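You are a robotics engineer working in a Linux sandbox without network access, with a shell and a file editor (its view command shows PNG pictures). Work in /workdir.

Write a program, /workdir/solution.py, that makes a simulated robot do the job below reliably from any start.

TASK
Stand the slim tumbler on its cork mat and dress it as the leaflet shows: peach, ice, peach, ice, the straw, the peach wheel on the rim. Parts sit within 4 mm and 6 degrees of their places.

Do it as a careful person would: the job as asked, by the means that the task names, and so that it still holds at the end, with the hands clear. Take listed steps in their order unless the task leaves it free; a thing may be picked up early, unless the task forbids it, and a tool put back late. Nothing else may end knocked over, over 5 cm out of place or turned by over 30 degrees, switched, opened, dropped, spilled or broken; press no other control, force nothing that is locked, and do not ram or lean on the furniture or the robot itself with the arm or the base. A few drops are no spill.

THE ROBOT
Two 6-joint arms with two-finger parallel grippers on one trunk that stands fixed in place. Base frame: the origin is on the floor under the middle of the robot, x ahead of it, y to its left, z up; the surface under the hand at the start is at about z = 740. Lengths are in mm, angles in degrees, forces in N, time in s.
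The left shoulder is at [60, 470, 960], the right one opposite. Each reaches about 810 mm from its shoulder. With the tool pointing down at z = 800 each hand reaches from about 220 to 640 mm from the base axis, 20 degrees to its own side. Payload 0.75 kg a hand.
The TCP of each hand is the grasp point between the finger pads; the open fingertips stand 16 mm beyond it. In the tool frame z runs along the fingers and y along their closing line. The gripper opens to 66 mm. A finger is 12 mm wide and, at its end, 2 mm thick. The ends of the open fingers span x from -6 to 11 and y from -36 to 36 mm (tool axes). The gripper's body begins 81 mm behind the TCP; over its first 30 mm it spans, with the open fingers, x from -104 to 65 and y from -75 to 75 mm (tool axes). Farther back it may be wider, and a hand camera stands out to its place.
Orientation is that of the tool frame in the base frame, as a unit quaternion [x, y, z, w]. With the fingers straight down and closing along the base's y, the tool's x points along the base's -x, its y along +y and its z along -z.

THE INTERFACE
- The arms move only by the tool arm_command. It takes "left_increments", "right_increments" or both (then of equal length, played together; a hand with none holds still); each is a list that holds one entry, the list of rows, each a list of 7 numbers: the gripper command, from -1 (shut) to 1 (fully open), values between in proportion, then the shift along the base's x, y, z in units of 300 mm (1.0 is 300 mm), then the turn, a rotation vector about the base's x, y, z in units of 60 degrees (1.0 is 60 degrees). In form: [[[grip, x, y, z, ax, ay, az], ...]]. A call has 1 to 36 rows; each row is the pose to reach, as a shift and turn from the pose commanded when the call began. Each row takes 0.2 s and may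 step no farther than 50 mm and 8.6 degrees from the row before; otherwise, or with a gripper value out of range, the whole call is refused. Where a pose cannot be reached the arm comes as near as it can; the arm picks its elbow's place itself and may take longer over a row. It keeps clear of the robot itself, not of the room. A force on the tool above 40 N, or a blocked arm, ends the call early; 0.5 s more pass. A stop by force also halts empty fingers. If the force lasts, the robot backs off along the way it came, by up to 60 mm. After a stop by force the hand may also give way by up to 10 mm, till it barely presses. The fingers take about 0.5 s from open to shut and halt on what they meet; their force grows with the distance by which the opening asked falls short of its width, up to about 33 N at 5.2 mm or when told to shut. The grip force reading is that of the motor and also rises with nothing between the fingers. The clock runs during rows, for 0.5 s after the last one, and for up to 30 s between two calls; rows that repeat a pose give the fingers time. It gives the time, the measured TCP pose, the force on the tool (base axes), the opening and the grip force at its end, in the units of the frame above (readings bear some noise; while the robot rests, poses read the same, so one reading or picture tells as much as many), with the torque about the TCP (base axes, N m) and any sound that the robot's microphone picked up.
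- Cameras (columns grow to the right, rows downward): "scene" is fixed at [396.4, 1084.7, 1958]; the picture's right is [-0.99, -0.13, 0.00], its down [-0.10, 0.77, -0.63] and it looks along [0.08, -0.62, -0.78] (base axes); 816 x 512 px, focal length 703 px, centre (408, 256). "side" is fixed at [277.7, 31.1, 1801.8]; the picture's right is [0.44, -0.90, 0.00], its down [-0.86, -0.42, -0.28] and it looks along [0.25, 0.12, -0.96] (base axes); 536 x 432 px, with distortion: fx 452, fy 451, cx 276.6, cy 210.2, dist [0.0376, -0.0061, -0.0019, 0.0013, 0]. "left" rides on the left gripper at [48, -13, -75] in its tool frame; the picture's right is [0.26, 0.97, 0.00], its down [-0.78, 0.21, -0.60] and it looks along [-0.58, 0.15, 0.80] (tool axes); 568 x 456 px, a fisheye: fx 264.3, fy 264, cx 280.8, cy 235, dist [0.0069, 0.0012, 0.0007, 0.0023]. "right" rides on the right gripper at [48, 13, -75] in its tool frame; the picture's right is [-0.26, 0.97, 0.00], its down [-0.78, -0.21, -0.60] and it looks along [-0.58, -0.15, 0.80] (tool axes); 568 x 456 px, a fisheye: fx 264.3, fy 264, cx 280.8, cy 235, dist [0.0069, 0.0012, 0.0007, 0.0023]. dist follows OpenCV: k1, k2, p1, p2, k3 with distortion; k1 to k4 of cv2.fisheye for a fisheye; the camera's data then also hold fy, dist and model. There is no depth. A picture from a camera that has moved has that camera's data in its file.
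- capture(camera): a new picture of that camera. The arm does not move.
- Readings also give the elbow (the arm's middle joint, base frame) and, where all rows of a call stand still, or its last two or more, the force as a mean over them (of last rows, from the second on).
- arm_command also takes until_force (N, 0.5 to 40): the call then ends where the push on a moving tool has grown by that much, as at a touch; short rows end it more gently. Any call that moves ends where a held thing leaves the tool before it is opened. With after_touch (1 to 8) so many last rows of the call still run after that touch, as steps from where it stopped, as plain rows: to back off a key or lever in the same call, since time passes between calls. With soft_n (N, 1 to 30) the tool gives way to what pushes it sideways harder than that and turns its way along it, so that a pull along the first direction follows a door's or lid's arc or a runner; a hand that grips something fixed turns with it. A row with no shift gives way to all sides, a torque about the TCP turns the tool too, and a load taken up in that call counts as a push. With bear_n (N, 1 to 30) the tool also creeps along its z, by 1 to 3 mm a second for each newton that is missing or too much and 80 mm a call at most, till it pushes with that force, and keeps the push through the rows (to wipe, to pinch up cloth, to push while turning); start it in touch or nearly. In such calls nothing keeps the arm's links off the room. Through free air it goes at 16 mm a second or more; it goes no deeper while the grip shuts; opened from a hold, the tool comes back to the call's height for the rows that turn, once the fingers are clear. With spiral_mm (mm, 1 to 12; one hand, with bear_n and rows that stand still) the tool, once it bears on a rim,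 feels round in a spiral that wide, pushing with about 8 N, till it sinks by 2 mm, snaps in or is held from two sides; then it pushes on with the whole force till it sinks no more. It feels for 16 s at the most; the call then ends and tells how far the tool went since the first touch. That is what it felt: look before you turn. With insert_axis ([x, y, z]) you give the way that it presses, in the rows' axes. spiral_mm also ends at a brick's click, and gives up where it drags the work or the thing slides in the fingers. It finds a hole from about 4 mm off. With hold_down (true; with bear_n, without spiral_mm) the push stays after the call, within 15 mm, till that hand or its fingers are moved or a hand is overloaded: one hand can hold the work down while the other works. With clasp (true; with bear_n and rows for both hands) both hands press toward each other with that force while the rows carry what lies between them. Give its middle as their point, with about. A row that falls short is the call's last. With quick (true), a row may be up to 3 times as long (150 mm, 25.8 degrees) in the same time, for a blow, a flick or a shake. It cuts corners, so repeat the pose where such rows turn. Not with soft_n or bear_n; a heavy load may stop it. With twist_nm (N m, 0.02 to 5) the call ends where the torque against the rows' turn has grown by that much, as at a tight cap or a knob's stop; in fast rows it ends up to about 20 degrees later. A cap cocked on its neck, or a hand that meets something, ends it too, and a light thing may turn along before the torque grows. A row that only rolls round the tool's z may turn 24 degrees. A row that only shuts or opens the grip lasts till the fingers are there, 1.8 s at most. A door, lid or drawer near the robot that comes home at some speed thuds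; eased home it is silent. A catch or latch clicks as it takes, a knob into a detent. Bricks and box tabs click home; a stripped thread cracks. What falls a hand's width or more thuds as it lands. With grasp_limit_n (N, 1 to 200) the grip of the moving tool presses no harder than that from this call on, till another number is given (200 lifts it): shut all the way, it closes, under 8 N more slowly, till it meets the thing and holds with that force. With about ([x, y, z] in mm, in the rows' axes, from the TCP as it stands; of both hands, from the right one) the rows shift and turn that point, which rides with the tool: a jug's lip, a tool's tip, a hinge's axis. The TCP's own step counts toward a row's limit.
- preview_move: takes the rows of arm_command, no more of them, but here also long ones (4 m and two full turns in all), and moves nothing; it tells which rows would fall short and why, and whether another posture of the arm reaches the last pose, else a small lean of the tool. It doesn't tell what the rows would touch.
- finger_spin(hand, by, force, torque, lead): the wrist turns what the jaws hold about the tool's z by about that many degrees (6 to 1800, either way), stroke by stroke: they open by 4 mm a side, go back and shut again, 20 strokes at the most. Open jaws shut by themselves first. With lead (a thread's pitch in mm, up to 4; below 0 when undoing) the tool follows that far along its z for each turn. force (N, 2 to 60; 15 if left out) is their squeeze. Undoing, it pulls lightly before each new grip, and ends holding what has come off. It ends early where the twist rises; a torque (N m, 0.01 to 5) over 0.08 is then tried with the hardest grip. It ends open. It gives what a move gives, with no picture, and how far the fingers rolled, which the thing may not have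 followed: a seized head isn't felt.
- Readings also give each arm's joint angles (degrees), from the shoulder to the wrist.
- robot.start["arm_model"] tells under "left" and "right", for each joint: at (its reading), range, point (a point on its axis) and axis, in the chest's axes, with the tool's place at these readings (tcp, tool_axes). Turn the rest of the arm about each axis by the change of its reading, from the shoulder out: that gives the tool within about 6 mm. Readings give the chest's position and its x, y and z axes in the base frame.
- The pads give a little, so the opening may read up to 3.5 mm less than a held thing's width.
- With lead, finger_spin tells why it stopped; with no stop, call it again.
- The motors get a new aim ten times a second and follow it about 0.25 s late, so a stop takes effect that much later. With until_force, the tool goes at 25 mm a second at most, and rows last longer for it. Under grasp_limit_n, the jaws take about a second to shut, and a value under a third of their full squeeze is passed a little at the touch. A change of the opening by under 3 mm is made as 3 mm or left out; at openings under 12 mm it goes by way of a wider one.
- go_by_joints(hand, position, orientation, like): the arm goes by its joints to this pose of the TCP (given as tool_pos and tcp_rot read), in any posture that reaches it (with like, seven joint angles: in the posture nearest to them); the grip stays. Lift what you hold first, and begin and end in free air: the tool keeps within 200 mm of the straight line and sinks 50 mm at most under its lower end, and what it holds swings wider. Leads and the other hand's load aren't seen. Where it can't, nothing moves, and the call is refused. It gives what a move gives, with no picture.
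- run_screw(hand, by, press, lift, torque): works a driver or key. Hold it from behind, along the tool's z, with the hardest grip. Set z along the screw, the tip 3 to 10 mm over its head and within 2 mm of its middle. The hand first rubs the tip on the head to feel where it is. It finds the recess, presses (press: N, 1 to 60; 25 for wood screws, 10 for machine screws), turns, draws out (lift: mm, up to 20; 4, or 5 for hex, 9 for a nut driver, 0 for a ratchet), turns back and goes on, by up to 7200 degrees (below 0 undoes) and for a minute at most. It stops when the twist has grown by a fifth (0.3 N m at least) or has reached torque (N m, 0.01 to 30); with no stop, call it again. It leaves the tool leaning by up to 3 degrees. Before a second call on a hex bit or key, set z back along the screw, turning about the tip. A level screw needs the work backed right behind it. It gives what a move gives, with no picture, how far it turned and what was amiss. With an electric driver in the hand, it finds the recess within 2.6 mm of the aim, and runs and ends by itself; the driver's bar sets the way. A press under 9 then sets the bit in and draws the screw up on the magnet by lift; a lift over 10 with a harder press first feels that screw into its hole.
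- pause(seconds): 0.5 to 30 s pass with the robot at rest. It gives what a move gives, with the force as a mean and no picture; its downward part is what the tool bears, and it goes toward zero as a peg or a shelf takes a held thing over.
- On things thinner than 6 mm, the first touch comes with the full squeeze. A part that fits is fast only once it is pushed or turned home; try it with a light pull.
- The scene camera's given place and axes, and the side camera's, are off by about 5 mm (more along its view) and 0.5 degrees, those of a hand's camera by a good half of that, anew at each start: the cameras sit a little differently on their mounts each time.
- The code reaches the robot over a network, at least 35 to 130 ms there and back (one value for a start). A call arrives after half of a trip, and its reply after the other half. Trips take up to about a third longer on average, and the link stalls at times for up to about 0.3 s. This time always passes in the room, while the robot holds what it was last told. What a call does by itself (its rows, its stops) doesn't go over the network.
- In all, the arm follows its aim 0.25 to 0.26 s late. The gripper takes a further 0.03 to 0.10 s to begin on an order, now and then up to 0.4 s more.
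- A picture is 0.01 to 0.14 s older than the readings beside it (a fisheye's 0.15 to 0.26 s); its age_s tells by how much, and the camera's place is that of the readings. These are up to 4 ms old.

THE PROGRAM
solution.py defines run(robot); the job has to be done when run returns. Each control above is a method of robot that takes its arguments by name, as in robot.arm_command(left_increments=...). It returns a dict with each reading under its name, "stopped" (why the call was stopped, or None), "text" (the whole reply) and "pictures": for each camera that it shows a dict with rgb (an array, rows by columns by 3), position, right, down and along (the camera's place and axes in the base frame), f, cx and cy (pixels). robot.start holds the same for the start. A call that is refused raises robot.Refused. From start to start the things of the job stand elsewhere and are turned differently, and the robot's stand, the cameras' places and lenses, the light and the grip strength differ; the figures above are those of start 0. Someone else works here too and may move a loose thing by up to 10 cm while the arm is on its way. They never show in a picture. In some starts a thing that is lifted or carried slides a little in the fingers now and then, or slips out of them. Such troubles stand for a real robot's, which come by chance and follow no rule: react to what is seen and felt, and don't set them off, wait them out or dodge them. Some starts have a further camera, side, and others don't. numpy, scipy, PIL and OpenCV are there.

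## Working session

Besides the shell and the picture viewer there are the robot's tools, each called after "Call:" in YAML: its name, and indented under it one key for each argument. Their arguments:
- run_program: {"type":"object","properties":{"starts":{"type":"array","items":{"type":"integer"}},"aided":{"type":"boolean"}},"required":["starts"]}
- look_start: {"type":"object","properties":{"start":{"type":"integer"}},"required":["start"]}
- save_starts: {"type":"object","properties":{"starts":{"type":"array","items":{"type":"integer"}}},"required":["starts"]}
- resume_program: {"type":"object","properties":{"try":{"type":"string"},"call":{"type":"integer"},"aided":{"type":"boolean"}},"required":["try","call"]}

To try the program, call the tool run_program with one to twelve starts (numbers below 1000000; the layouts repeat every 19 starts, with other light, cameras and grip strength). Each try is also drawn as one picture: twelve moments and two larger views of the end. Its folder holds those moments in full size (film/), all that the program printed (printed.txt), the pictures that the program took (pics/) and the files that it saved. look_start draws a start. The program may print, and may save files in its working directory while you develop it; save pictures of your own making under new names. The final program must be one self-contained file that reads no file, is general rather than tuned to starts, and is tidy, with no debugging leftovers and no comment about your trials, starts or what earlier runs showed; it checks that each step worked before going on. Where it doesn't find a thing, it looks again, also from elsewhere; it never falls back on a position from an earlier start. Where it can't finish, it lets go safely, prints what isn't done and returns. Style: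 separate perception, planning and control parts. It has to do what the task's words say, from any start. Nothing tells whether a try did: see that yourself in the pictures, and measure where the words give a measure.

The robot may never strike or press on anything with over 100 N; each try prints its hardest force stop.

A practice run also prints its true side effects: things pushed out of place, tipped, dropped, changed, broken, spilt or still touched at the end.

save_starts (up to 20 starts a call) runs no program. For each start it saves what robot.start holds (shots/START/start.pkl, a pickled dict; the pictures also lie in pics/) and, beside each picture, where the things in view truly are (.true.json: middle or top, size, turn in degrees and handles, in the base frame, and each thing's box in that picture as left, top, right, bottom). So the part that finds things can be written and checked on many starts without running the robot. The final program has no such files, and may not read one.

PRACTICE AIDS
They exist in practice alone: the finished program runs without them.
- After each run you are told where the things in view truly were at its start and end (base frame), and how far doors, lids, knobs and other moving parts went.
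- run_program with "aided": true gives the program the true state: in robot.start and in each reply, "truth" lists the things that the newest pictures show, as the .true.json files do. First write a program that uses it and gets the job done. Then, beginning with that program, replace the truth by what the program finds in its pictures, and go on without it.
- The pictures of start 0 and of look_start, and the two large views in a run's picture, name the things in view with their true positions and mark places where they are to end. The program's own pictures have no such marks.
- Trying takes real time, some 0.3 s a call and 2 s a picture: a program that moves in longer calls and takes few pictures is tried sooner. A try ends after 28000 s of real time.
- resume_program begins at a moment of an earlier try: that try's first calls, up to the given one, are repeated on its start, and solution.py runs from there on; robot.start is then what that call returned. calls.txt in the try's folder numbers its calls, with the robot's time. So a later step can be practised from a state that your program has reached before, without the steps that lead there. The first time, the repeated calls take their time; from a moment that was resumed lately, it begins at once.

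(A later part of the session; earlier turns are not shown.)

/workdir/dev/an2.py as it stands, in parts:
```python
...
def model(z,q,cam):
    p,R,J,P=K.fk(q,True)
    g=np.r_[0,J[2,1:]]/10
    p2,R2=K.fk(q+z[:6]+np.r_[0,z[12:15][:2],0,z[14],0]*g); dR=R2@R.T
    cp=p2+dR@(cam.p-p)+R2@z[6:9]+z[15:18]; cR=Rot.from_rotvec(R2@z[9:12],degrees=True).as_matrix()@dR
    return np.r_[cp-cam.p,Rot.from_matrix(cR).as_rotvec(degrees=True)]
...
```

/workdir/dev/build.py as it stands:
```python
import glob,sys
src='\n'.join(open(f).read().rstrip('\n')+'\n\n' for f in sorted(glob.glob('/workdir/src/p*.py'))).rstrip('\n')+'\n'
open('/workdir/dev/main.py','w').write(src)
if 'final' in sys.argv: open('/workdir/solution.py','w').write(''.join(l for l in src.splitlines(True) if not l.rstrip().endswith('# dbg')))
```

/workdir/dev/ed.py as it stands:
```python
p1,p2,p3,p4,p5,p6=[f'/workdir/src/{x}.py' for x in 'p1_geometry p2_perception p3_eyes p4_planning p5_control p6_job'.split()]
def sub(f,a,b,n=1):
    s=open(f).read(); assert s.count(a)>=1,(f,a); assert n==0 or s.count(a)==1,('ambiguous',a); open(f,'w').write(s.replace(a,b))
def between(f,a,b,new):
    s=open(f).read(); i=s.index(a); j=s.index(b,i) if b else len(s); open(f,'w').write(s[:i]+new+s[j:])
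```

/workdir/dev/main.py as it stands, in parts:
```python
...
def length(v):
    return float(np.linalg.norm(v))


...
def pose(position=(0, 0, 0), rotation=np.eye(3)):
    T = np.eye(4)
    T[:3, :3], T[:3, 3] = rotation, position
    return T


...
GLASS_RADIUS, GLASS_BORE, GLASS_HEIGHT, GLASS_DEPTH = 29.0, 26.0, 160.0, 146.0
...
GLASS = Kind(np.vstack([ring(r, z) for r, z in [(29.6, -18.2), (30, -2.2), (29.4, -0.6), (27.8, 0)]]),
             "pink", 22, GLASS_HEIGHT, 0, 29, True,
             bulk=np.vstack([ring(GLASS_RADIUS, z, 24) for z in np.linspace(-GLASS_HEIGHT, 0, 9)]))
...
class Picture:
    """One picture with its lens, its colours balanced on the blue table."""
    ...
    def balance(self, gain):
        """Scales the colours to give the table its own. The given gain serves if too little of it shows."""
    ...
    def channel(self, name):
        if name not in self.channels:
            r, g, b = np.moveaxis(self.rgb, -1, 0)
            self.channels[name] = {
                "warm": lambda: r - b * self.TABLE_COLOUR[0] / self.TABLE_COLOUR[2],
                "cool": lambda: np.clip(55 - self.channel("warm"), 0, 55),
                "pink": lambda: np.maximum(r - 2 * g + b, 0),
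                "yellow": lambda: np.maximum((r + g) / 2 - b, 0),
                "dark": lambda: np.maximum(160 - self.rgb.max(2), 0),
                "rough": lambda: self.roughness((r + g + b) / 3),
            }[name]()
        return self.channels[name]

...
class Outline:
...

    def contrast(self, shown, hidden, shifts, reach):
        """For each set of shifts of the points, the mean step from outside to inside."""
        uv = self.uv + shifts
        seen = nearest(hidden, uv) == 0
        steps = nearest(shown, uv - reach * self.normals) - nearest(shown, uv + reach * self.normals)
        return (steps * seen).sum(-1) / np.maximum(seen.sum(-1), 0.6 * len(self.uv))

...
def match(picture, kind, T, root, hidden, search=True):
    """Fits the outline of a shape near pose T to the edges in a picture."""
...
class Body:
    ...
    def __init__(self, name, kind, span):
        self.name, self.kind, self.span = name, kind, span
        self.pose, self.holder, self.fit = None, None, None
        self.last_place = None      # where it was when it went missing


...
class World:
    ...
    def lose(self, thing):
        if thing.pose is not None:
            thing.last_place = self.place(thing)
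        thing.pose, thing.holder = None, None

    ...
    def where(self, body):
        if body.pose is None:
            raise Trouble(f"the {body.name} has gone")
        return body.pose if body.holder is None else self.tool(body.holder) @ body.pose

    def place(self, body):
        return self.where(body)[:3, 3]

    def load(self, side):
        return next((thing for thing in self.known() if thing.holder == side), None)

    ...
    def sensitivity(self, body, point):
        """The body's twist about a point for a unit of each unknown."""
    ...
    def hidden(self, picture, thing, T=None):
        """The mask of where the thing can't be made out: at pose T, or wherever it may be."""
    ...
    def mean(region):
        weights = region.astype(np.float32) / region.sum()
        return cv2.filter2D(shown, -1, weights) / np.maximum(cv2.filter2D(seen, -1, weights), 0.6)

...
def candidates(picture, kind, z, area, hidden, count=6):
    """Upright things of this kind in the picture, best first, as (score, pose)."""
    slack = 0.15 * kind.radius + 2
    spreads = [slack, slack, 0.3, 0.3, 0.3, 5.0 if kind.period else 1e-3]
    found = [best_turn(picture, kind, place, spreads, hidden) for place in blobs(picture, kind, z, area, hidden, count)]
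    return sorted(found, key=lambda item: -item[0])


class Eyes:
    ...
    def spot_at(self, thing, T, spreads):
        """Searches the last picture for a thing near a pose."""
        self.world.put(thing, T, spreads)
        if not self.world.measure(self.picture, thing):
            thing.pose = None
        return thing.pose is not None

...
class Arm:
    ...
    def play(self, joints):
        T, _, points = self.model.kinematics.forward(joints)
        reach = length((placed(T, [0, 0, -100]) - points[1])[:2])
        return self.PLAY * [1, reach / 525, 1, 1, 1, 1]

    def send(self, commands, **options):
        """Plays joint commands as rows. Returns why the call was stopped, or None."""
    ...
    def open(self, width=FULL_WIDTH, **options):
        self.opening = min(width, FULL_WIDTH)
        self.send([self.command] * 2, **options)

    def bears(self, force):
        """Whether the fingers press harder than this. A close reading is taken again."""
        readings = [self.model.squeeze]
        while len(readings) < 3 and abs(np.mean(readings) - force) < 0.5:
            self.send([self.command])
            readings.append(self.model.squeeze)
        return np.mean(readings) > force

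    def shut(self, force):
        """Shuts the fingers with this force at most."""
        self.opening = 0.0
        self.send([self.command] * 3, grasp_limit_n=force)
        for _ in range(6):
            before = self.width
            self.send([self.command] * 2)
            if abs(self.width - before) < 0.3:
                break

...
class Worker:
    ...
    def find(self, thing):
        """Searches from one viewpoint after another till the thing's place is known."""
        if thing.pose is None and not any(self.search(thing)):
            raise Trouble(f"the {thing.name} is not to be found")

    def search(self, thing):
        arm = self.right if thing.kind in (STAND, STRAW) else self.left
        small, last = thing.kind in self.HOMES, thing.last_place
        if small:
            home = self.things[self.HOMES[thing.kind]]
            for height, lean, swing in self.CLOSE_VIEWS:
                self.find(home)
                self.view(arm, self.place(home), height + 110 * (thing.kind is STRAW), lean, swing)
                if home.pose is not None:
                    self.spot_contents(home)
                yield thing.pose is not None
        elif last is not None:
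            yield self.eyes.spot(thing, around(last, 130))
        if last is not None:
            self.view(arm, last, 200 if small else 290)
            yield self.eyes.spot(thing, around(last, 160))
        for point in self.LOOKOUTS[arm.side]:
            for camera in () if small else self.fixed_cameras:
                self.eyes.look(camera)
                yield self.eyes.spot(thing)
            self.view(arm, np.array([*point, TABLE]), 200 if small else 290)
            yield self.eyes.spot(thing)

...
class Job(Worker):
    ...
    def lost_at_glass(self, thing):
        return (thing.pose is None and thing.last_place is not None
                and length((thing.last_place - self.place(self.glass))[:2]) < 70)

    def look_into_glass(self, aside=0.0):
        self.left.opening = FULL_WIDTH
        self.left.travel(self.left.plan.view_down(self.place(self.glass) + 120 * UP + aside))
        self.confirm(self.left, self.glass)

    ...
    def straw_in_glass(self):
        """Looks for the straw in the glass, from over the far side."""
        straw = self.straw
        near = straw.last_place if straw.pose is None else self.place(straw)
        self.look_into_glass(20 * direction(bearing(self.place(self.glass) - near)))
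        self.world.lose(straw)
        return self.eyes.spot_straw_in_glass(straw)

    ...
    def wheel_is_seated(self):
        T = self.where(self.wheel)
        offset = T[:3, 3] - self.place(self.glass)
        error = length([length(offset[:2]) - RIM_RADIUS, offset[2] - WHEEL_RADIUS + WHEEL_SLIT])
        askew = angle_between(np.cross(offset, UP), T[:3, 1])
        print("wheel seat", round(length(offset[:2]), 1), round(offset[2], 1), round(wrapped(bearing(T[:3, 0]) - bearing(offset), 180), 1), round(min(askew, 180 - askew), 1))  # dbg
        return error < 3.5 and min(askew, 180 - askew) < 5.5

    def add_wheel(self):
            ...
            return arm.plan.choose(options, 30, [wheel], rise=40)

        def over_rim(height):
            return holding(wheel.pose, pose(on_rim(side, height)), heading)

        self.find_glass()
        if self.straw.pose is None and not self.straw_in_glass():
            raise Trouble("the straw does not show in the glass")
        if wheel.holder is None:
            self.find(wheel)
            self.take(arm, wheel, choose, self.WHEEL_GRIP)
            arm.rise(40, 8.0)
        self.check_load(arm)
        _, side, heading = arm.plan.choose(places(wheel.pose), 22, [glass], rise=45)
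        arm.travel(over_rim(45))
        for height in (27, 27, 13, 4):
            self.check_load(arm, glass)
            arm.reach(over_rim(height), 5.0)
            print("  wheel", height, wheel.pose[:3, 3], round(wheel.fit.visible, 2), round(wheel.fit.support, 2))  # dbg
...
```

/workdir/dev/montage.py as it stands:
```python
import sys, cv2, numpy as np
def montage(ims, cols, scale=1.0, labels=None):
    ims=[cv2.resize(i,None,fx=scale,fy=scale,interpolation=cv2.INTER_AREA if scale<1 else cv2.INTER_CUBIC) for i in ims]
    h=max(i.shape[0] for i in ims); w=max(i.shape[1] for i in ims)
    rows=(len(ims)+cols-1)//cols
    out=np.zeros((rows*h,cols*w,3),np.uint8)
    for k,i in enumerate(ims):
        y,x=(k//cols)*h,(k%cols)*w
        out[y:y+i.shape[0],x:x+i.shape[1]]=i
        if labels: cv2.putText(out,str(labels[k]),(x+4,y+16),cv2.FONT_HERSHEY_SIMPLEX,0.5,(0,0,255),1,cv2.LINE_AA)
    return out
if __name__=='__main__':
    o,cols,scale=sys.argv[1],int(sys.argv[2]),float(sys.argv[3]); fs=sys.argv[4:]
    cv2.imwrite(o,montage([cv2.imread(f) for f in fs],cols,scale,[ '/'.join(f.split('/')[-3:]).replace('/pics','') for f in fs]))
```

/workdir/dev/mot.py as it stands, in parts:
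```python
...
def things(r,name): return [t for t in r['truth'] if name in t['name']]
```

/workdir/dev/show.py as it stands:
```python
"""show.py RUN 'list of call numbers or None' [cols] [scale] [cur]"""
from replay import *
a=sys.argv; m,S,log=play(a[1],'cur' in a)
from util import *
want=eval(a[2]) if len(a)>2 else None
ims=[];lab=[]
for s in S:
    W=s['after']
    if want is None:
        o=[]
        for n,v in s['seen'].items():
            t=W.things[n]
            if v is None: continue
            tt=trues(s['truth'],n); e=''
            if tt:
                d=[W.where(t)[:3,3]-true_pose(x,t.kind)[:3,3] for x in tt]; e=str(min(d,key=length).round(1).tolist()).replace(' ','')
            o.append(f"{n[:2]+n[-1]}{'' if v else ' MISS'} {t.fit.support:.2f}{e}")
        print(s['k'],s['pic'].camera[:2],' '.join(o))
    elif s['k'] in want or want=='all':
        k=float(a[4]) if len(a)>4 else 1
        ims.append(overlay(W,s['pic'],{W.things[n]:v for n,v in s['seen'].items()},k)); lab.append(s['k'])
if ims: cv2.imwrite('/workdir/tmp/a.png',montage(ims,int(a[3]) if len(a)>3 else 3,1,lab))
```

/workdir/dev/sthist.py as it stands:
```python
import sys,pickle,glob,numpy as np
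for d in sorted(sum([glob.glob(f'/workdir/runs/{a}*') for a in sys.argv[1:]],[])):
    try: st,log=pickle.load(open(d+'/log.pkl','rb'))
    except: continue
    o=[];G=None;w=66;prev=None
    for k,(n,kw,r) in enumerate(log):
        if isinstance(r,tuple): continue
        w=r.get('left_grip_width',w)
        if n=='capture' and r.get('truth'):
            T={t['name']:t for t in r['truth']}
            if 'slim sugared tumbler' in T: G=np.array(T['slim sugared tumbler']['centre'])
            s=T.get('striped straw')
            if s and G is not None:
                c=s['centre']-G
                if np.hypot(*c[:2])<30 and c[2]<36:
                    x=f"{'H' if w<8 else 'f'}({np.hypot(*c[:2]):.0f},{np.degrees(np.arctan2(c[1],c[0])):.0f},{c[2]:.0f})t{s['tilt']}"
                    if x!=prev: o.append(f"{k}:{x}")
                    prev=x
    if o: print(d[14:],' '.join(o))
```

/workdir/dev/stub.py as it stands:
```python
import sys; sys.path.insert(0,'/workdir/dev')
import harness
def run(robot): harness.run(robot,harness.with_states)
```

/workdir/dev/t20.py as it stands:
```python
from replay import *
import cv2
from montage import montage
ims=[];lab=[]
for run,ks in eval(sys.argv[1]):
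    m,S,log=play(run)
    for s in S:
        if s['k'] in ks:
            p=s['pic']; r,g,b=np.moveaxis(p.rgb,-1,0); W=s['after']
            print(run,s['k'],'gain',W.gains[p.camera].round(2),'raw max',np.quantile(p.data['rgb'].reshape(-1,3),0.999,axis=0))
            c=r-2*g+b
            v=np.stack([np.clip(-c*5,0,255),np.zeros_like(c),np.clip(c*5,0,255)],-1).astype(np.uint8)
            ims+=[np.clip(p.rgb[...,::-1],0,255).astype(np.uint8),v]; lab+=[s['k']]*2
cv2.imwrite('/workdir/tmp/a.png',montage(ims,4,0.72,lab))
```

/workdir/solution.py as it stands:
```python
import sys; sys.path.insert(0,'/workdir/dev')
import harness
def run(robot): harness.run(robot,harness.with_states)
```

```bash
cd /workdir/dev && cat replay.py; for s in 1 2 3; do PYTHONHASHSEED=$s timeout 500 python t20.py "[('59/20',[39,271,436,87])]" 2>&1 | tail -5; echo "--$s"; done
```

```text
"""replay.py RUN [cur] : replays a run; import and use play(run) for snapshots"""
import sys; sys.path.insert(0,'/workdir/dev')
import importlib.util, pickle, copy, glob, numpy as np, traceback
class End(BaseException): pass
class Robot:
    class Refused(Exception): pass
    def __init__(s,start,log): s.start,s.log,s.k=start,log,0; s.truth=start.get('truth')
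    def __getattr__(s,name):
        def call(**kw):
            if s.k>=len(s.log): raise End
            n,k0,rep=s.log[s.k]
            while name=='capture' and n!='capture':
                if not isinstance(rep,tuple): s.world.read(rep); s.last=rep
                s.k+=1
                if s.k>=len(s.log): raise End
                n,k0,rep=s.log[s.k]
            if name!='capture' and n=='capture': return dict(s.last,stopped=None)
            if k0.get('camera')!=kw.get('camera'): print('DIVERGED at',s.k,n,name); raise End
            if name!='capture': s.last=rep
            s.k+=1
            if isinstance(rep,tuple): raise s.Refused(rep[1])
            if name=='capture': s.truth=rep.get('truth')
            return rep
        return call
def folder(run):
    a=str(run).split('/'); return glob.glob(f'/workdir/runs/{int(a[0]):03d}_'+(f'start{a[1]}' if len(a)>1 else '*'))[0]
def load(run,cur=False):
    d=folder(run)
    if cur: import main as m
    else:
        sp=importlib.util.spec_from_file_location('main',d+'/main_used.py'); m=importlib.util.module_from_spec(sp); sys.modules['main']=m; sp.loader.exec_module(m)
    return m,pickle.load(open(d+'/log.pkl','rb'))
def play(run,cur=False,quiet=True,hook=None):
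    """returns list of dict(k,pic,before,after,seen,truth) for each observe"""
    m,(st,log)=load(run,cur); r=Robot(st,log); S=[]
    m.print=(lambda *a,**k:None) if quiet else (lambda *a,**k:print(f'[{r.k}]',*a,**k))
    orig=m.World.observe
    def cp(w): return copy.deepcopy(w,{id(t.kind):t.kind for t in w.things.values()})
    def obs(w,pic,things,*a,**kw):
        b=cp(w); seen=orig(w,pic,things,*a,**kw); p=copy.copy(pic)
        S.append(dict(k=r.k,pic=p,before=b,after=cp(w),seen={t.name:v for t,v in seen.items()},truth=r.truth))
        return seen
    m.World.observe=obs; init=m.World.__init__
    def ini(w,*a): init(w,*a); r.world=w
    m.World.__init__=ini
    if hook: hook(m,r)
    try:
        import os,harness
        ns={}; src=open(folder(run)+'/solution.py').read(); ls=harness.load_state
        def ls2(*a): j=ls(*a); r.world=j.world; r.last=st; return j
        if 'def entry(' in src:
            exec(src,ns); harness.load_state=ls2; ns['print']=m.print
            try: ns['entry'](r)
            finally: harness.load_state=ls
        elif os.path.exists(folder(run)+'/resume.txt'):
            path,first,last=eval(open(folder(run)+'/resume.txt').read()); job=harness.load_state(m,r,path); r.world=job.world; r.last=st
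            steps=job.steps; job.steps=lambda:steps()[first:last]; job.run()
        else: m.run(r)
    except End: pass
    except Exception as e: print('EXC',repr(e)); quiet or traceback.print_exc()
    m.World.observe=orig; m.World.__init__=init; del m.print
    return m,S,log
59/20 39 gain [0.6 0.6 0.7] raw max [255. 255. 255.]
59/20 87 gain [0.6 0.7 0.8] raw max [255. 255. 255.]
59/20 271 gain [0.7 0.7 0.8] raw max [255. 255. 255.]
59/20 436 gain [0.6 0.7 0.8] raw max [255. 255. 255.]
--1
DIVERGED at 41 capture capture
59/20 39 gain [0.6 0.6 0.7] raw max [255. 255. 255.]
--2
59/20 39 gain [0.6 0.6 0.7] raw max [255. 255. 255.]
59/20 87 gain [0.6 0.7 0.8] raw max [255. 255. 255.]
59/20 271 gain [0.7 0.7 0.8] raw max [255. 255. 255.]
59/20 436 gain [0.6 0.7 0.8] raw max [255. 255. 255.]
--3
```

View /workdir/tmp/a.png

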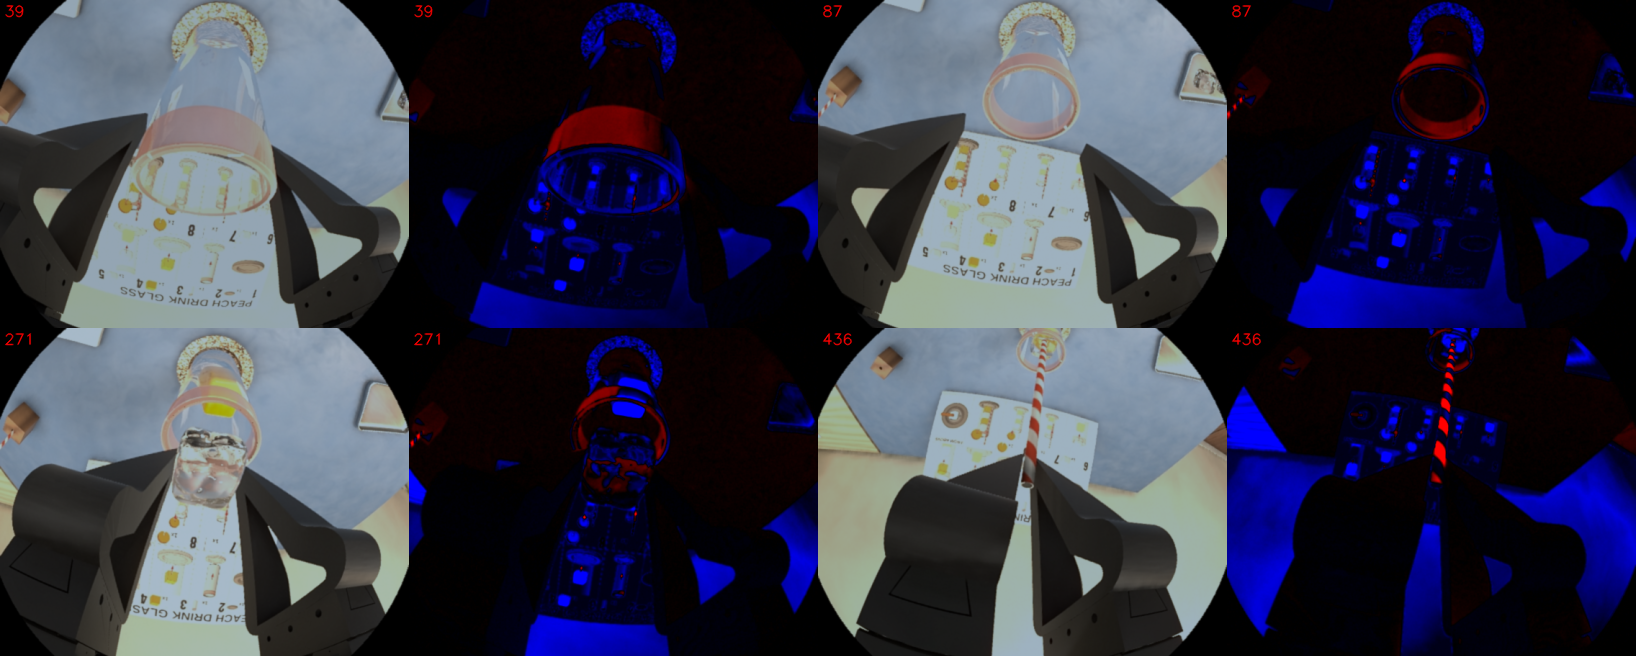

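```bash
cd /workdir/dev && ls ../shots | tr '\n' ' '; cat > t30.py <<'EOF'
import pickle,glob,numpy as np,sys
import main as m
np.set_printoptions(precision=2,suppress=True,linewidth=200)
for d in sorted(glob.glob('/workdir/runs/05[3-9]_*')):
    try: st,log=pickle.load(open(d+'/log.pkl','rb'))
    except: continue
    o={}
    for n,kw,r in log:
        if n=='capture' and len(o.setdefault(kw['camera'],[]))<6:
            p=m.Picture(kw['camera'],r['pictures'][kw['camera']]); g=p.balance(np.zeros(3))
            if g.any(): o[kw['camera']].append(g)
    for c in ('scene',):
        p=m.Picture(c,st['pictures'][c]); o[c]=[p.balance(np.zeros(3))]
    print(d[14:],{c:np.median(v,0) for c,v in o.items() if v})
EOF
python t30.py | sed 's/array//g' | awk '!seen[substr($1,5)]++'
```

```text
0 1 10 11 12 13 14 15 16 17 18 2 3 4 5 6 7 8 9 053_start5 {'left': ([0.93, 0.94, 0.97], dtype=float32), 'right': ([0.95, 1.05, 1.13], dtype=float32), 'scene': ([1.08, 1.14, 1.21], dtype=float32)}
053_start6 {'left': ([0.95, 0.96, 0.97], dtype=float32), 'right': ([0.73, 0.74, 0.76], dtype=float32), 'scene': ([0.92, 0.92, 0.92], dtype=float32)}
053_start8 {'left': ([0.82, 0.83, 0.8 ], dtype=float32), 'right': ([0.84, 0.87, 0.85], dtype=float32), 'scene': ([0.97, 0.95, 0.89], dtype=float32)}
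053_start9 {'left': ([0.84, 0.85, 0.83], dtype=float32), 'right': ([0.84, 0.85, 0.87], dtype=float32), 'scene': ([1.71, 1.68, 1.63], dtype=float32)}Traceback (most recent call last):
  File "/workdir/dev/t30.py", line 13, in <module>
    p=m.Picture(c,st['pictures'][c]); o[c]=[p.balance(np.zeros(3))]
                  ~~~~~~~~~~~~~~^^^
KeyError: 'scene'
```

```bash
cd /workdir/dev && sed -i "s/    for c in ('scene',):/    for c in set(st['pictures'])\&{'scene'}:/" t30.py && python t30.py | sed 's/array//g; s/, dtype=float32//g' | awk '!seen[substr($1,5)]++'
cat > t31.py <<'EOF'
import pickle,numpy as np,cv2
from montage import montage
st,log=pickle.load(open('/workdir/runs/059_start20/log.pkl','rb'))
ims=[]
for k,(x,y) in ((39,(280,200)),(87,(300,130)),(271,(300,130))):
    im=np.asarray(log[k-1][2]['pictures']['left']['rgb'])
    c=im[max(y-100,0):y+100,x-110:x+110]
    ims.append(cv2.resize(c[...,::-1],None,fx=2.4,fy=2.4,interpolation=cv2.INTER_NEAREST))
    cl=((c>=250)*255).astype(np.uint8); ims.append(cv2.resize(cl[...,::-1],None,fx=2.4,fy=2.4,interpolation=cv2.INTER_NEAREST))
cv2.imwrite('/workdir/tmp/a.png',montage(ims[::2]+ims[1::2],3,1,['']*6))
im=np.asarray(log[86][2]['pictures']['left']['rgb']); print(im[140,345:378:2].tolist()); print(im[175:200:2,300].tolist())
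EOF
python t31.py
```

```text
053_start5 {'left': ([0.93, 0.94, 0.97]), 'right': ([0.95, 1.05, 1.13]), 'scene': ([1.08, 1.14, 1.21])}
053_start6 {'left': ([0.95, 0.96, 0.97]), 'right': ([0.73, 0.74, 0.76]), 'scene': ([0.92, 0.92, 0.92])}
053_start8 {'left': ([0.82, 0.83, 0.8 ]), 'right': ([0.84, 0.87, 0.85]), 'scene': ([0.97, 0.95, 0.89])}
053_start9 {'left': ([0.84, 0.85, 0.83]), 'right': ([0.84, 0.85, 0.87]), 'scene': ([1.71, 1.68, 1.63])}
058_start10 {'left': ([0.96, 0.94, 0.91]), 'right': ([0.82, 0.8 , 0.78]), 'scene': ([1.2 , 1.15, 1.09]), 'side': ([1.05, 1.01, 0.98])}
058_start13 {'left': ([1.  , 1.02, 1.07]), 'right': ([0.97, 0.98, 0.99]), 'scene': ([1.22, 1.15, 1.14])}
058_start14 {'left': ([0.73, 0.78, 0.81]), 'right': ([0.75, 0.81, 0.85]), 'scene': ([1.12, 1.11, 1.12])}
058_start15 {'left': ([0.89, 0.86, 0.85]), 'right': ([0.76, 0.79, 0.79]), 'scene': ([0.99, 0.99, 0.99])}
058_start16 {'left': ([0.76, 0.77, 0.75]), 'scene': ([0.94, 0.93, 0.87])}
058_start17 {'left': ([0.83, 0.82, 0.79]), 'right': ([0.8 , 0.84, 0.85]), 'scene': ([0.9 , 0.93, 0.92])}
058_start18 {'left': ([0.78, 0.87, 0.97]), 'right': ([0.61, 0.69, 0.75]), 'scene': ([1.27, 1.3 , 1.35])}
059_start19 {'left': ([1.04, 1.03, 1.01]), 'right': ([0.95, 1.01, 1.02]), 'scene': ([1.19, 1.14, 1.09])}
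059_start20 {'left': ([0.65, 0.72, 0.78]), 'side': ([1.05, 1.12, 1.18]), 'right': ([0.83, 0.9 , 0.94]), 'scene': ([1.08, 1.11, 1.15])}
059_start21 {'left': ([0.87, 0.89, 0.89]), 'right': ([0.83, 0.85, 0.86]), 'scene': ([0.96, 0.93, 0.9 ])}
059_start22 {'left': ([0.9 , 0.88, 0.91]), 'right': ([0.89, 0.91, 0.94]), 'scene': ([1.08, 1.09, 1.12])}
059_start23 {'left': ([0.85, 0.88, 0.9 ]), 'right': ([0.71, 0.76, 0.8 ]), 'scene': ([0.91, 0.93, 0.95])}
[[211, 217, 229], [211, 214, 226], [221, 207, 214], [223, 195, 197], [252, 204, 196], [244, 175, 151], [246, 179, 145], [255, 216, 173], [250, 222, 179], [255, 239, 222], [222, 221, 229], [218, 222, 235], [218, 223, 234], [218, 223, 235], [217, 222, 234], [217, 224, 235], [216, 221, 233]]
[[240, 196, 191], [239, 195, 190], [236, 193, 188], [236, 193, 188], [236, 192, 188], [238, 190, 183], [254, 196, 180], [255, 195, 175], [237, 164, 139], [211, 146, 114], [255, 243, 213], [166, 155, 152], [165, 158, 158]]
```

View /workdir/tmp/a.png

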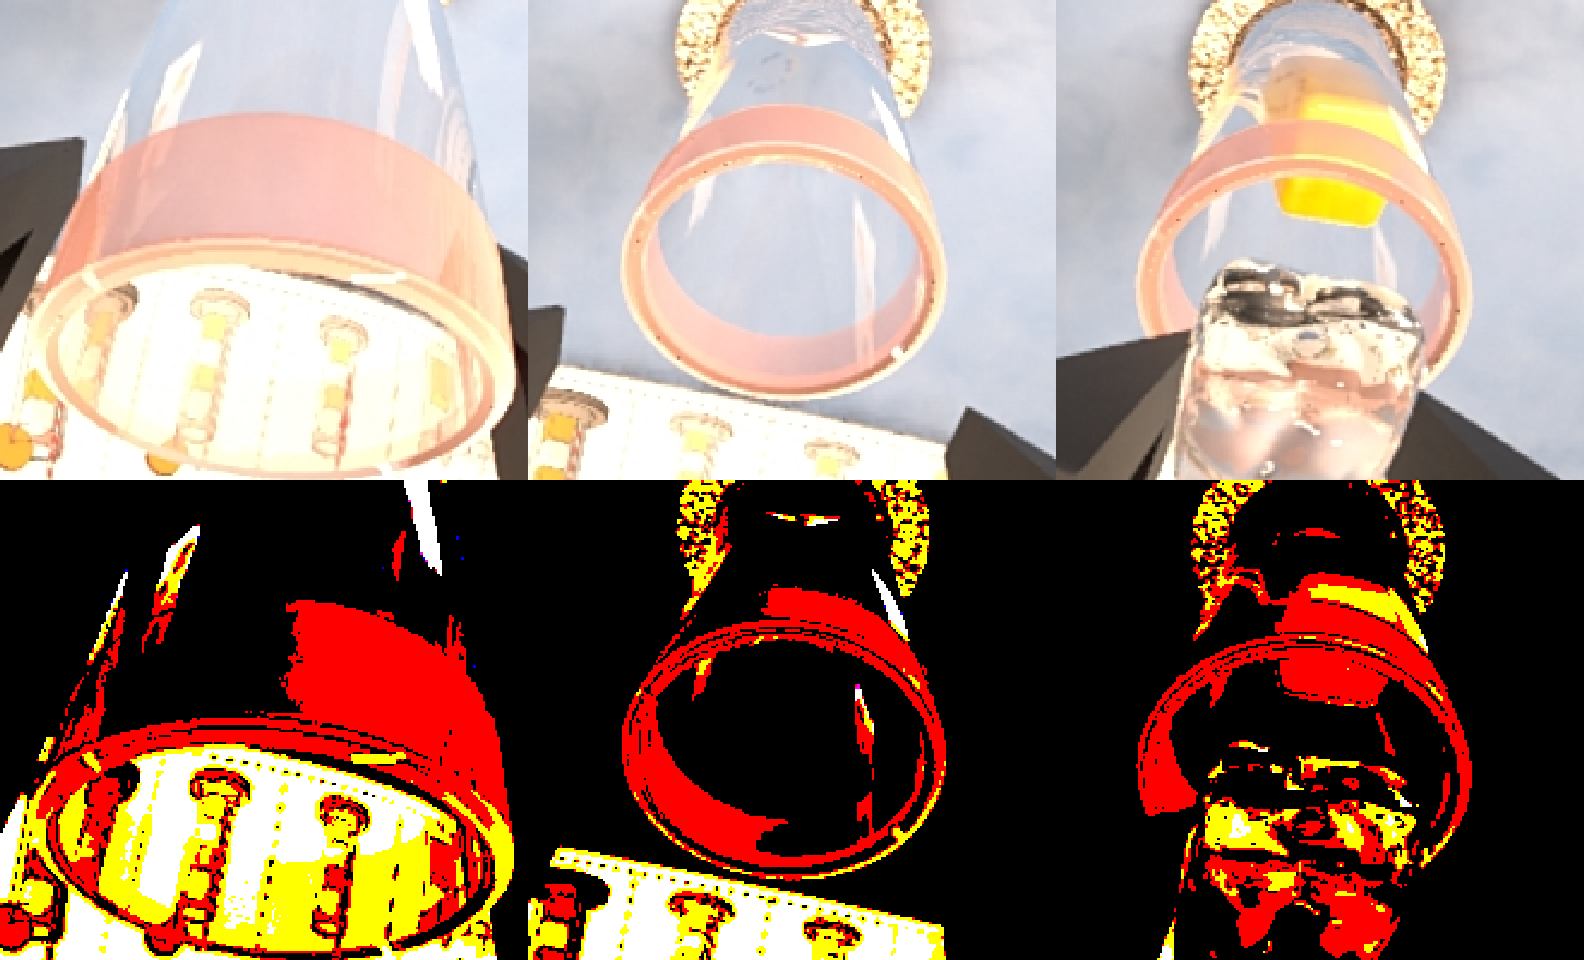

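```bash
cd /workdir/dev && cat > t32.py <<'EOF'
from replay import *
import pickle
out=[]
for run in sys.argv[2:]:
    m,S,log=play(run)
    for s in S:
        W=s['after']; g=W.things['glass']; p=s['pic']
        if g.pose is None or p.camera!='left' or s['seen'].get('glass') is None and g.fit.visible<0.35: continue
        cam=W.cameras['left']; p.pose=W.where(cam); T=W.where(g)
        H=W.sensitivity(g,T[:3,3])-W.sensitivity(cam,T[:3,3]); v,ax=np.linalg.eigh(H@W.cov@H.T+np.diag([1,1,1,.01,.01,.01]))
        out.append(dict(run=run,k=s['k'],data=p.data,gain=W.gains['left'],pose=p.pose,T=T,root=ax*np.sqrt(np.maximum(v,1e-8)),hidden=np.packbits(W.hidden(p,g,T)),seen=s['seen'].get('glass')))
pickle.dump(out,open(sys.argv[1],'wb')); print(len(out))
EOF
(PYTHONHASHSEED=1 python t32.py ../tmp/g1.pkl 59/20 59/18 59/19 &  PYTHONHASHSEED=1 python t32.py ../tmp/g2.pkl 59/16 59/13 59/22 ; wait)
cat > t33.py <<'EOF'
import pickle,numpy as np,sys,collections
import main as m
from dataclasses import replace
np.set_printoptions(precision=2,suppress=True,linewidth=200)
D=pickle.load(open(sys.argv[1],'rb'))
V={'pink':(lambda r,g,b:np.maximum(r-2*g+b,0),22)}
for k,lv in ((0.75,24),(0.6,26),(0.45,28),(0.3,30)):
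    V[k]=(lambda r,g,b,k=k:np.maximum(r-g+18-k*(g-b+20),0),lv)
R=collections.defaultdict(list)
for d in D:
    p=m.Picture('left',d['data']); p.rgb=p.rgb*d['gain']; p.pose=d['pose']; hid=np.unpackbits(d['hidden']).reshape(p.blind.shape)
    for n,(f,lv) in V.items():
        p.channels['pink']=f(*np.moveaxis(p.rgb,-1,0))
        fit=m.match(p,replace(m.GLASS,level=lv),d['T'],d['root'],hid)
        sh=d['root']@fit.values
        R[d['run'],n].append((fit.support,fit.contrast,*(sh[:3]@p.pose[:3,:3])))
for (run,n),v in R.items():
    v=np.array(v); print(run,n,len(v),'support q',np.quantile(v[:,0],[0,.1,.5]),'low',(v[:,0]<0.5).sum(),'contrast',np.quantile(v[:,1],[0,.1,.5]),'shift',v[:,2:].mean(0),v[:,2:].std(0))
EOF
(python t33.py ../tmp/g1.pkl > ../tmp/o1 & python t33.py ../tmp/g2.pkl > ../tmp/o2; wait); cat ../tmp/o1 ../tmp/o2
```

```text
226
59/20 pink 79 support q [0.32 0.5  0.68] low 8 contrast [0.14 0.24 0.35] shift [ 0.01 -0.26  0.66] [0.35 0.35 0.57]
59/20 0.75 79 support q [0.35 0.57 0.75] low 3 contrast [0.19 0.31 0.45] shift [ 0.16 -0.27  0.55] [0.28 0.29 0.5 ]
59/20 0.6 79 support q [0.5  0.62 0.8 ] low 0 contrast [0.24 0.35 0.5 ] shift [ 0.22 -0.23  0.48] [0.27 0.3  0.44]
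59/20 0.45 79 support q [0.6  0.71 0.83] low 0 contrast [0.24 0.4  0.54] shift [ 0.26 -0.18  0.4 ] [0.27 0.3  0.4 ]
59/20 0.3 79 support q [0.67 0.75 0.83] low 0 contrast [0.23 0.44 0.56] shift [ 0.28 -0.12  0.32] [0.27 0.3  0.37]
59/18 pink 87 support q [0.14 0.62 0.88] low 5 contrast [0.05 0.35 0.54] shift [-0.04 -0.13  0.22] [0.34 0.87 1.48]
59/18 0.75 87 support q [0.29 0.73 0.93] low 1 contrast [0.13 0.45 0.65] shift [ 0.01  0.06 -0.11] [0.32 0.34 0.46]
59/18 0.6 87 support q [0.62 0.79 0.96] low 0 contrast [0.33 0.49 0.68] shift [-0.01  0.09 -0.14] [0.14 0.27 0.5 ]
59/18 0.45 87 support q [0.67 0.83 0.96] low 0 contrast [0.36 0.51 0.68] shift [-0.01  0.1  -0.16] [0.16 0.3  0.52]
59/18 0.3 87 support q [0.72 0.87 0.97] low 0 contrast [0.34 0.52 0.67] shift [-0.01  0.11 -0.17] [0.17 0.32 0.54]
59/19 pink 60 support q [0.73 0.94 1.  ] low 0 contrast [0.44 0.61 0.74] shift [-0.05  0.28 -0.15] [0.1  0.2  0.24]
59/19 0.75 60 support q [0.9  0.96 1.  ] low 0 contrast [0.47 0.69 0.79] shift [-0.03  0.22 -0.14] [0.11 0.17 0.21]
59/19 0.6 60 support q [0.9  0.96 1.  ] low 0 contrast [0.46 0.66 0.78] shift [-0.02  0.19 -0.13] [0.12 0.17 0.21]
59/19 0.45 60 support q [0.91 0.97 1.  ] low 0 contrast [0.45 0.64 0.76] shift [-0.01  0.16 -0.12] [0.12 0.18 0.2 ]
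59/19 0.3 60 support q [0.91 0.97 1.  ] low 0 contrast [0.44 0.61 0.73] shift [-0.01  0.14 -0.12] [0.12 0.18 0.2 ]bash: 10567 Killed                     PYTHONHASHSEED=1 python t32.py ../tmp/g2.pkl 59/16 59/13 59/22
Traceback (most recent call last):
  File "/workdir/dev/t33.py", line 5, in <module>
    D=pickle.load(open(sys.argv[1],'rb'))
                  ~~~~^^^^^^^^^^^^^^^^^^
FileNotFoundError: [Errno 2] No such file or directory: '../tmp/g2.pkl'
```

```bash
cd /workdir/dev && cat > t34.py <<'EOF'
import pickle,numpy as np,sys,glob,collections
import main as m
from dataclasses import replace
np.set_printoptions(precision=2,suppress=True,linewidth=200)
V={'pink':(lambda r,g,b:np.maximum(r-2*g+b,0),22)}
for k,lv in ((0.6,26),(0.45,28)):
    V[k]=(lambda r,g,b,k=k:np.maximum(r-g+18-k*(g-b+20),0),lv)
seen=set()
for d in sorted(glob.glob('/workdir/runs/05[389]_*'))[::-1]:
    n=d.split('start')[1]
    if n in seen: continue
    try: st,log=pickle.load(open(d+'/log.pkl','rb'))
    except: continue
    if 'scene' not in st['pictures']: continue
    seen.add(n)
    G=np.array([t for t in st['truth'] if 'tumbler' in t['name']][0]['centre'])
    first=[r['pictures']['left'] for nm,kw,r in log[:8] if nm=='capture' and kw['camera']=='left'][0]
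    del log
    o=[]
    for c,data in [('scene',st['pictures']['scene']),('left',first)]:
        p=m.Picture(c,data); p.balance(np.ones(3,np.float32))
        for v,(f,lv) in V.items():
            p.channels['pink']=f(*np.moveaxis(p.rgb,-1,0))
            G0=m.GLASS.level; m.GLASS.level=lv
            C=m.candidates(p,m.GLASS,900,m.WORK_AREA,p.blind)
            m.GLASS.level=G0
            tr=[s for s,T in C if T is not None and m.length(T[:2,3]-G[:2])<40]; fa=[s for s,T in C if T is not None and m.length(T[:2,3]-G[:2])>=40]
            o.append(f"{max(tr,default=0):.2f}/{max(fa,default=0):.2f}")
        o.append('|')
    print(n,' '.join(o),flush=True)
EOF
python t34.py; free -m
```

```text
23 0.69/0.09 0.77/0.13 0.77/0.13 | 0.07/0.01 0.19/0.06 0.21/0.09 |
22 0.77/0.03 0.87/0.07 0.87/0.07 | 0.61/0.03 0.64/0.08 0.63/0.09 |
21 0.71/0.04 0.77/0.09 0.77/0.10 | 0.70/0.01 0.80/0.07 0.81/0.07 |
20 0.73/0.06 0.80/0.12 0.81/0.18 | 0.12/0.08 0.25/0.10 0.32/0.11 |
19 0.82/0.03 0.71/0.12 0.66/0.13 | 0.71/0.03 0.73/0.06 0.71/0.08 |
18 0.52/0.27 0.66/0.17 0.60/0.17 | 0.08/0.03 0.26/0.07 0.32/0.10 |
16 0.70/0.07 0.71/0.09 0.67/0.11 | 0.60/0.03 0.68/0.06 0.68/0.07 |
13 0.71/0.08 0.77/0.24 0.78/0.27 | 0.52/0.05 0.67/0.14 0.67/0.15 |
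17 0.67/0.03 0.76/0.12 0.77/0.15 | 0.62/0.04 0.78/0.11 0.81/0.14 |
15 0.72/0.08 0.72/0.22 0.66/0.25 | 0.61/0.04 0.75/0.22 0.76/0.25 |
14 0.69/0.07 0.62/0.11 0.56/0.13 | 0.50/0.03 0.65/0.08 0.68/0.10 |
10 0.73/0.04 0.73/0.10 0.66/0.14 | 0.67/0.04 0.79/0.12 0.81/0.14 |
9 0.72/0.05 0.62/0.13 0.54/0.11 | 0.56/0.03 0.70/0.07 0.70/0.09 |
8 0.77/0.30 0.77/0.16 0.71/0.16 | 0.45/0.04 0.48/0.11 0.47/0.13 |
6 0.67/0.09 0.68/0.24 0.65/0.24 | 0.47/0.02 0.51/0.07 0.51/0.09 |
5 0.56/0.02 0.58/0.11 0.56/0.14 | 0.74/0.04 0.85/0.07 0.86/0.08 |
               total        used        free      shared  buff/cache   available
Mem:            3984         320        2047          13        1841        3664
Swap:              0           0           0
```

```bash
cd /workdir/dev && cat > e2.py <<'EOF'
from ed import *
sub(p2,'''             "pink", 22, GLASS_HEIGHT''','''             "salmon", 27, GLASS_HEIGHT''')
sub(p2,'''                "pink": lambda: np.maximum(r - 2 * g + b, 0),
''','''                "salmon": lambda: np.maximum(r - 1.55 * g + 0.59 * b, 0),
                "pink": lambda: np.maximum(r - 2 * g + b, 0),
''')
EOF
python e2.py; python build.py; grep -n "\[50[0-9]\]\|\[49[0-9]\]" ../runs/059_start20/dbg.txt; python sthist.py 059_start20; python - <<'EOF'
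import pickle
st,log=pickle.load(open('/workdir/runs/059_start20/log.pkl','rb'))
for k in range(496,512):
    n,kw,r=log[k]
    print(k+1,n,r.get('left_grip_width'),r.get('left_finger_force'),r.get('left_tool_pos'),[ (t['centre'],t['tilt']) for t in r.get('truth') or [] if 'straw' in t['name']])
EOF
grep -v "load\|prime\|  straw\|  wheel" ../runs/059_start22/dbg.txt | sed -n 10,40p
```

```text
82:[491] load straw 0.32
83:[493]   straw 66.5 66.2 slid -0.1 0.86
84:[495] load straw 0.32
85:[497]   straw 78.0 75.6 slid -0.1 0.86
86:[499] load straw 0.32
87:[501]   straw 89.5 89.2 slid -0.1 0.86
88:[504] load straw 0.32
89:[504]   straw 101.0 102.5 slid 0.2 0.86
90:[507] load straw 0.32
91:[509] Trying again, as the straw has slipped out of the fingers.
059_start20 511:f(23,175,29)t2 530:H(23,178,30)t2 533:H(19,174,30)t3 538:f(20,174,29)t3 584:f(19,171,29)t3 591:f(19,174,29)t3 596:f(24,168,29)t0
497 arm_command 5.7 0.9 [561.9, 270.3, 1015.0] [([557.0, 269.0, 919.0], 1), ([568.0, -100.0, 765.0], 0)]
498 arm_command 5.7 0.0 [563.0, 269.5, 1002.1] [([558.0, 269.0, 906.0], 1), ([568.0, -100.0, 765.0], 0)]
499 capture None None None [([558.0, 269.0, 906.0], 1), ([568.0, -100.0, 765.0], 0)]
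500 arm_command 5.7 0.5 [562.9, 269.6, 1001.8] [([558.0, 269.0, 906.0], 1), ([568.0, -100.0, 765.0], 0)]
501 arm_command 5.7 0.5 [562.9, 269.7, 1001.4] [([558.0, 269.0, 905.0], 1), ([568.0, -100.0, 765.0], 0)]
502 arm_command 5.7 0.2 [563.3, 272.8, 989.5] [([558.0, 271.0, 893.0], 1), ([568.0, -100.0, 765.0], 0)]
503 arm_command 5.7 0.8 [563.4, 271.6, 987.4] [([558.0, 271.0, 891.0], 1), ([568.0, -100.0, 765.0], 0)]
504 capture None None None [([558.0, 271.0, 891.0], 1), ([568.0, -100.0, 765.0], 0)]
505 arm_command 5.7 0.6 [565.6, 271.0, 979.3] [([560.0, 270.0, 883.0], 2), ([568.0, -100.0, 765.0], 0)]
506 arm_command 5.7 0.1 [564.1, 270.5, 978.2] [([559.0, 270.0, 882.0], 2), ([568.0, -100.0, 765.0], 0)]
507 capture None None None [([559.0, 270.0, 882.0], 2), ([568.0, -100.0, 765.0], 0)]
508 arm_command 5.7 0.2 [564.0, 270.6, 978.2] [([559.0, 270.0, 882.0], 2), ([568.0, -100.0, 765.0], 0)]
509 arm_command 5.7 0.4 [563.9, 270.6, 978.3] [([559.0, 270.0, 882.0], 2), ([568.0, -100.0, 765.0], 0)]
510 arm_command 15.8 0.1 [563.0, 270.9, 977.8] [([556.0, 268.0, 854.0], 2), ([568.0, -100.0, 765.0], 0)]
511 arm_command 66.0 0.0 [626.3, 299.5, 951.6] [([556.0, 268.0, 854.0], 2), ([568.0, -100.0, 765.0], 0)]
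512 capture None None None [([556.0, 268.0, 854.0], 2), ([568.0, -100.0, 765.0], 0)]
[229] in glass ice 2 0.47 (array([ -1.6,  -5.5, -40.8]), -26)
[264] pinch 5.85 5.5 1.5
[264] took straw off [0.3 0.4 0.1] width 5.5
[290] pinch 5.85 5.3 0.5
[293] pinch 5.5 6.4 0.2
[295] pinch 5.5 4.8 0.3
[297] took straw off [0.1 0.7 0.1] width 4.8
[301] Trying again, as the straw is not where it was.
[329] pinch 5.85 5.5 1.4
[331] took straw off [-0.9 -0.6 -0.5] width 5.5
[335] gap 36.0 [9.  6.4 5.6 7.4]
[390] straw in glass 0.24 9.2 [ 18.6   7.3 -52.2]
[426] pinch 5.85 5.5 1.3
[427] took straw off [-0.6  0.4 -1.1] width 5.5
[440] straw in glass 0.23 0.9 [ 11.5  19.9 -51. ]
[461] pinch 9.85 9.7 1.2
[463] took wheel off [ 0.2  0.9 -1.6] width 9.7
[496] wheel seat 27.0 3.1 -2.6 2.7
[498] straw in glass 0.24 0.3 [ 10.5  20.4 -51. ]
```

```bash
cd /workdir/dev && python - <<'EOF'
import pickle
st,log=pickle.load(open('/workdir/runs/059_start22/log.pkl','rb'))
for k in list(range(280,303))+list(range(324,332)):
    n,kw,r=log[k]
    g=(kw.get('left_increments') or [[[None]]])[0][0][0]
    print(k+1,n[:3],g and round((g+1)*33,2),r.get('left_grip_width'),r.get('left_finger_force'),r.get('left_tool_pos'),[ (t['centre'],t['tilt']) for t in r.get('truth') or [] if 'striped' in t['name']])
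EOF
python show.py 59/22 "[286,287,288,326,327]" 3 1 | tail -3
```

```text
281 arm 40.0 39.6 0.0 [408.8, 55.4, 1030.3] [([419.0, 9.0, 929.0], 23)]
282 arm 40.0 39.6 0.2 [410.5, 54.8, 1031.7] [([419.0, 9.0, 929.0], 23)]
283 arm 40.0 39.6 0.1 [408.0, 56.3, 1031.2] [([419.0, 9.0, 929.0], 23)]
284 arm 40.0 39.6 0.0 [409.7, 56.1, 1032.4] [([419.0, 9.0, 929.0], 23)]
285 cap None None None None [([419.0, 9.0, 929.0], 23)]
286 arm 40.0 39.6 0.2 [409.7, 39.9, 1013.4] [([419.0, 9.0, 929.0], 23)]
287 arm 40.0 39.6 0.2 [410.5, 37.2, 1015.6] [([419.0, 9.0, 929.0], 23)]
288 cap None None None None [([419.0, 9.0, 929.0], 23)]
289 arm 16.0 15.6 0.1 [411.4, 36.5, 1016.3] [([419.0, 9.0, 929.0], 23)]
290 arm 5.85 5.3 0.5 [411.5, 36.3, 1016.4] [([419.0, 9.0, 929.0], 24)]
291 arm 5.85 5.3 0.3 [411.5, 36.3, 1016.4] [([419.0, 9.0, 929.0], 24)]
292 arm 16.0 16.3 0.1 [411.5, 36.2, 1016.5] [([419.0, 9.0, 929.0], 24)]
293 arm 5.5 6.4 0.2 [411.6, 36.0, 1016.6] [([419.0, 9.0, 929.0], 24)]
294 arm 16.0 16.5 0.1 [411.5, 35.9, 1016.7] [([419.0, 9.0, 929.0], 24)]
295 arm 5.5 4.8 0.3 [411.5, 35.9, 1016.7] [([419.0, 9.0, 928.0], 24)]
296 arm 5.5 4.8 0.2 [411.5, 35.8, 1016.6] [([419.0, 9.0, 928.0], 24)]
297 arm 5.5 4.8 0.3 [411.5, 35.8, 1016.6] [([419.0, 9.0, 928.0], 24)]
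298 arm 5.5 4.8 0.0 [411.5, 35.8, 1016.5] [([419.0, 9.0, 928.0], 24)]
299 arm 5.5 4.8 0.3 [411.5, 35.8, 1016.5] [([419.0, 9.0, 928.0], 24)]
300 arm 40.0 39.8 0.0 [412.0, 35.7, 1016.5] [([419.0, 9.0, 928.0], 24)]
301 arm 40.0 39.8 0.0 [409.9, 56.5, 1030.9] [([420.0, 10.0, 928.0], 24)]
302 cap None None None None [([420.0, 10.0, 928.0], 24)]
303 arm None 39.8 0.1 [409.7, 56.7, 1031.0] [([422.0, 1.0, 928.0], 27)]
325 arm 40.0 39.6 0.1 [412.7, 40.8, 1017.0] [([423.0, 3.0, 937.0], 27)]
326 cap None None None None [([423.0, 3.0, 937.0], 27)]
327 arm 40.0 39.6 0.1 [413.1, 40.5, 1018.2] [([423.0, 3.0, 937.0], 27)]
328 arm 16.0 15.6 0.0 [413.1, 40.4, 1018.3] [([423.0, 3.0, 937.0], 27)]
329 arm 5.85 5.5 1.4 [413.2, 40.3, 1018.5] [([423.0, 3.0, 937.0], 27)]
330 arm 5.85 5.5 1.1 [413.2, 40.2, 1018.6] [([423.0, 3.0, 937.0], 26)]
331 arm 5.85 5.5 1.8 [413.3, 40.1, 1018.7] [([423.0, 3.0, 937.0], 26)]
332 cap None None None None [([423.0, 3.0, 937.0], 26)]
```

```bash
cd /workdir/dev && cat > e3.py <<'EOF'
from ed import *
between(p5,"    def bears","    def shut",'''    def bears(self, force):
        """Whether the fingers press harder than this. Readings are taken till their noise leaves no doubt."""
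        readings = [self.model.squeeze]
        while len(readings) < 8 and abs(np.mean(readings) - force) < 0.55 / np.sqrt(len(readings)):
            self.send([self.command])
            readings.append(self.model.squeeze)
        return np.mean(readings) > force

''')
sub(p2,"        self.last_place = None      # where it was when it went missing","        self.last_pose = None       # where it was when it went missing")
sub(p2,"            thing.last_place = self.place(thing)","            thing.last_pose = self.where(thing)")
sub(p6,"        small, last = thing.kind in self.HOMES, thing.last_place\n","        small, last = thing.kind in self.HOMES, None if thing.last_pose is None else thing.last_pose[:3, 3]\n")
sub(p6,"""        return (thing.pose is None and thing.last_place is not None
                and length((thing.last_place - self.place(self.glass))[:2]) < 70)""","""        return (thing.pose is None and thing.last_pose is not None
                and length(thing.last_pose[:2, 3] - self.place(self.glass)[:2]) < 70)""")
sub(p6,"near = straw.last_place if straw.pose is None else self.place(straw)","near = straw.last_pose[:3, 3] if straw.pose is None else self.place(straw)")
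sub(p6,"""        if wheel.holder is None:
            self.find(wheel)
            self.take""","""        if self.lost_at_glass(wheel):
            self.look_into_glass()
            self.eyes.spot_at(wheel, wheel.last_pose, [4, 4, 4, 3, 3, 6])
        if wheel.holder is None:
            self.find(wheel)
            if self.wheel_is_seated():
                return
            self.take""")
EOF
python e3.py; grep -n last_place ../src/*; python build.py; cd ..; cp dev/stub.py solution.py
```

```text
(no output)
```

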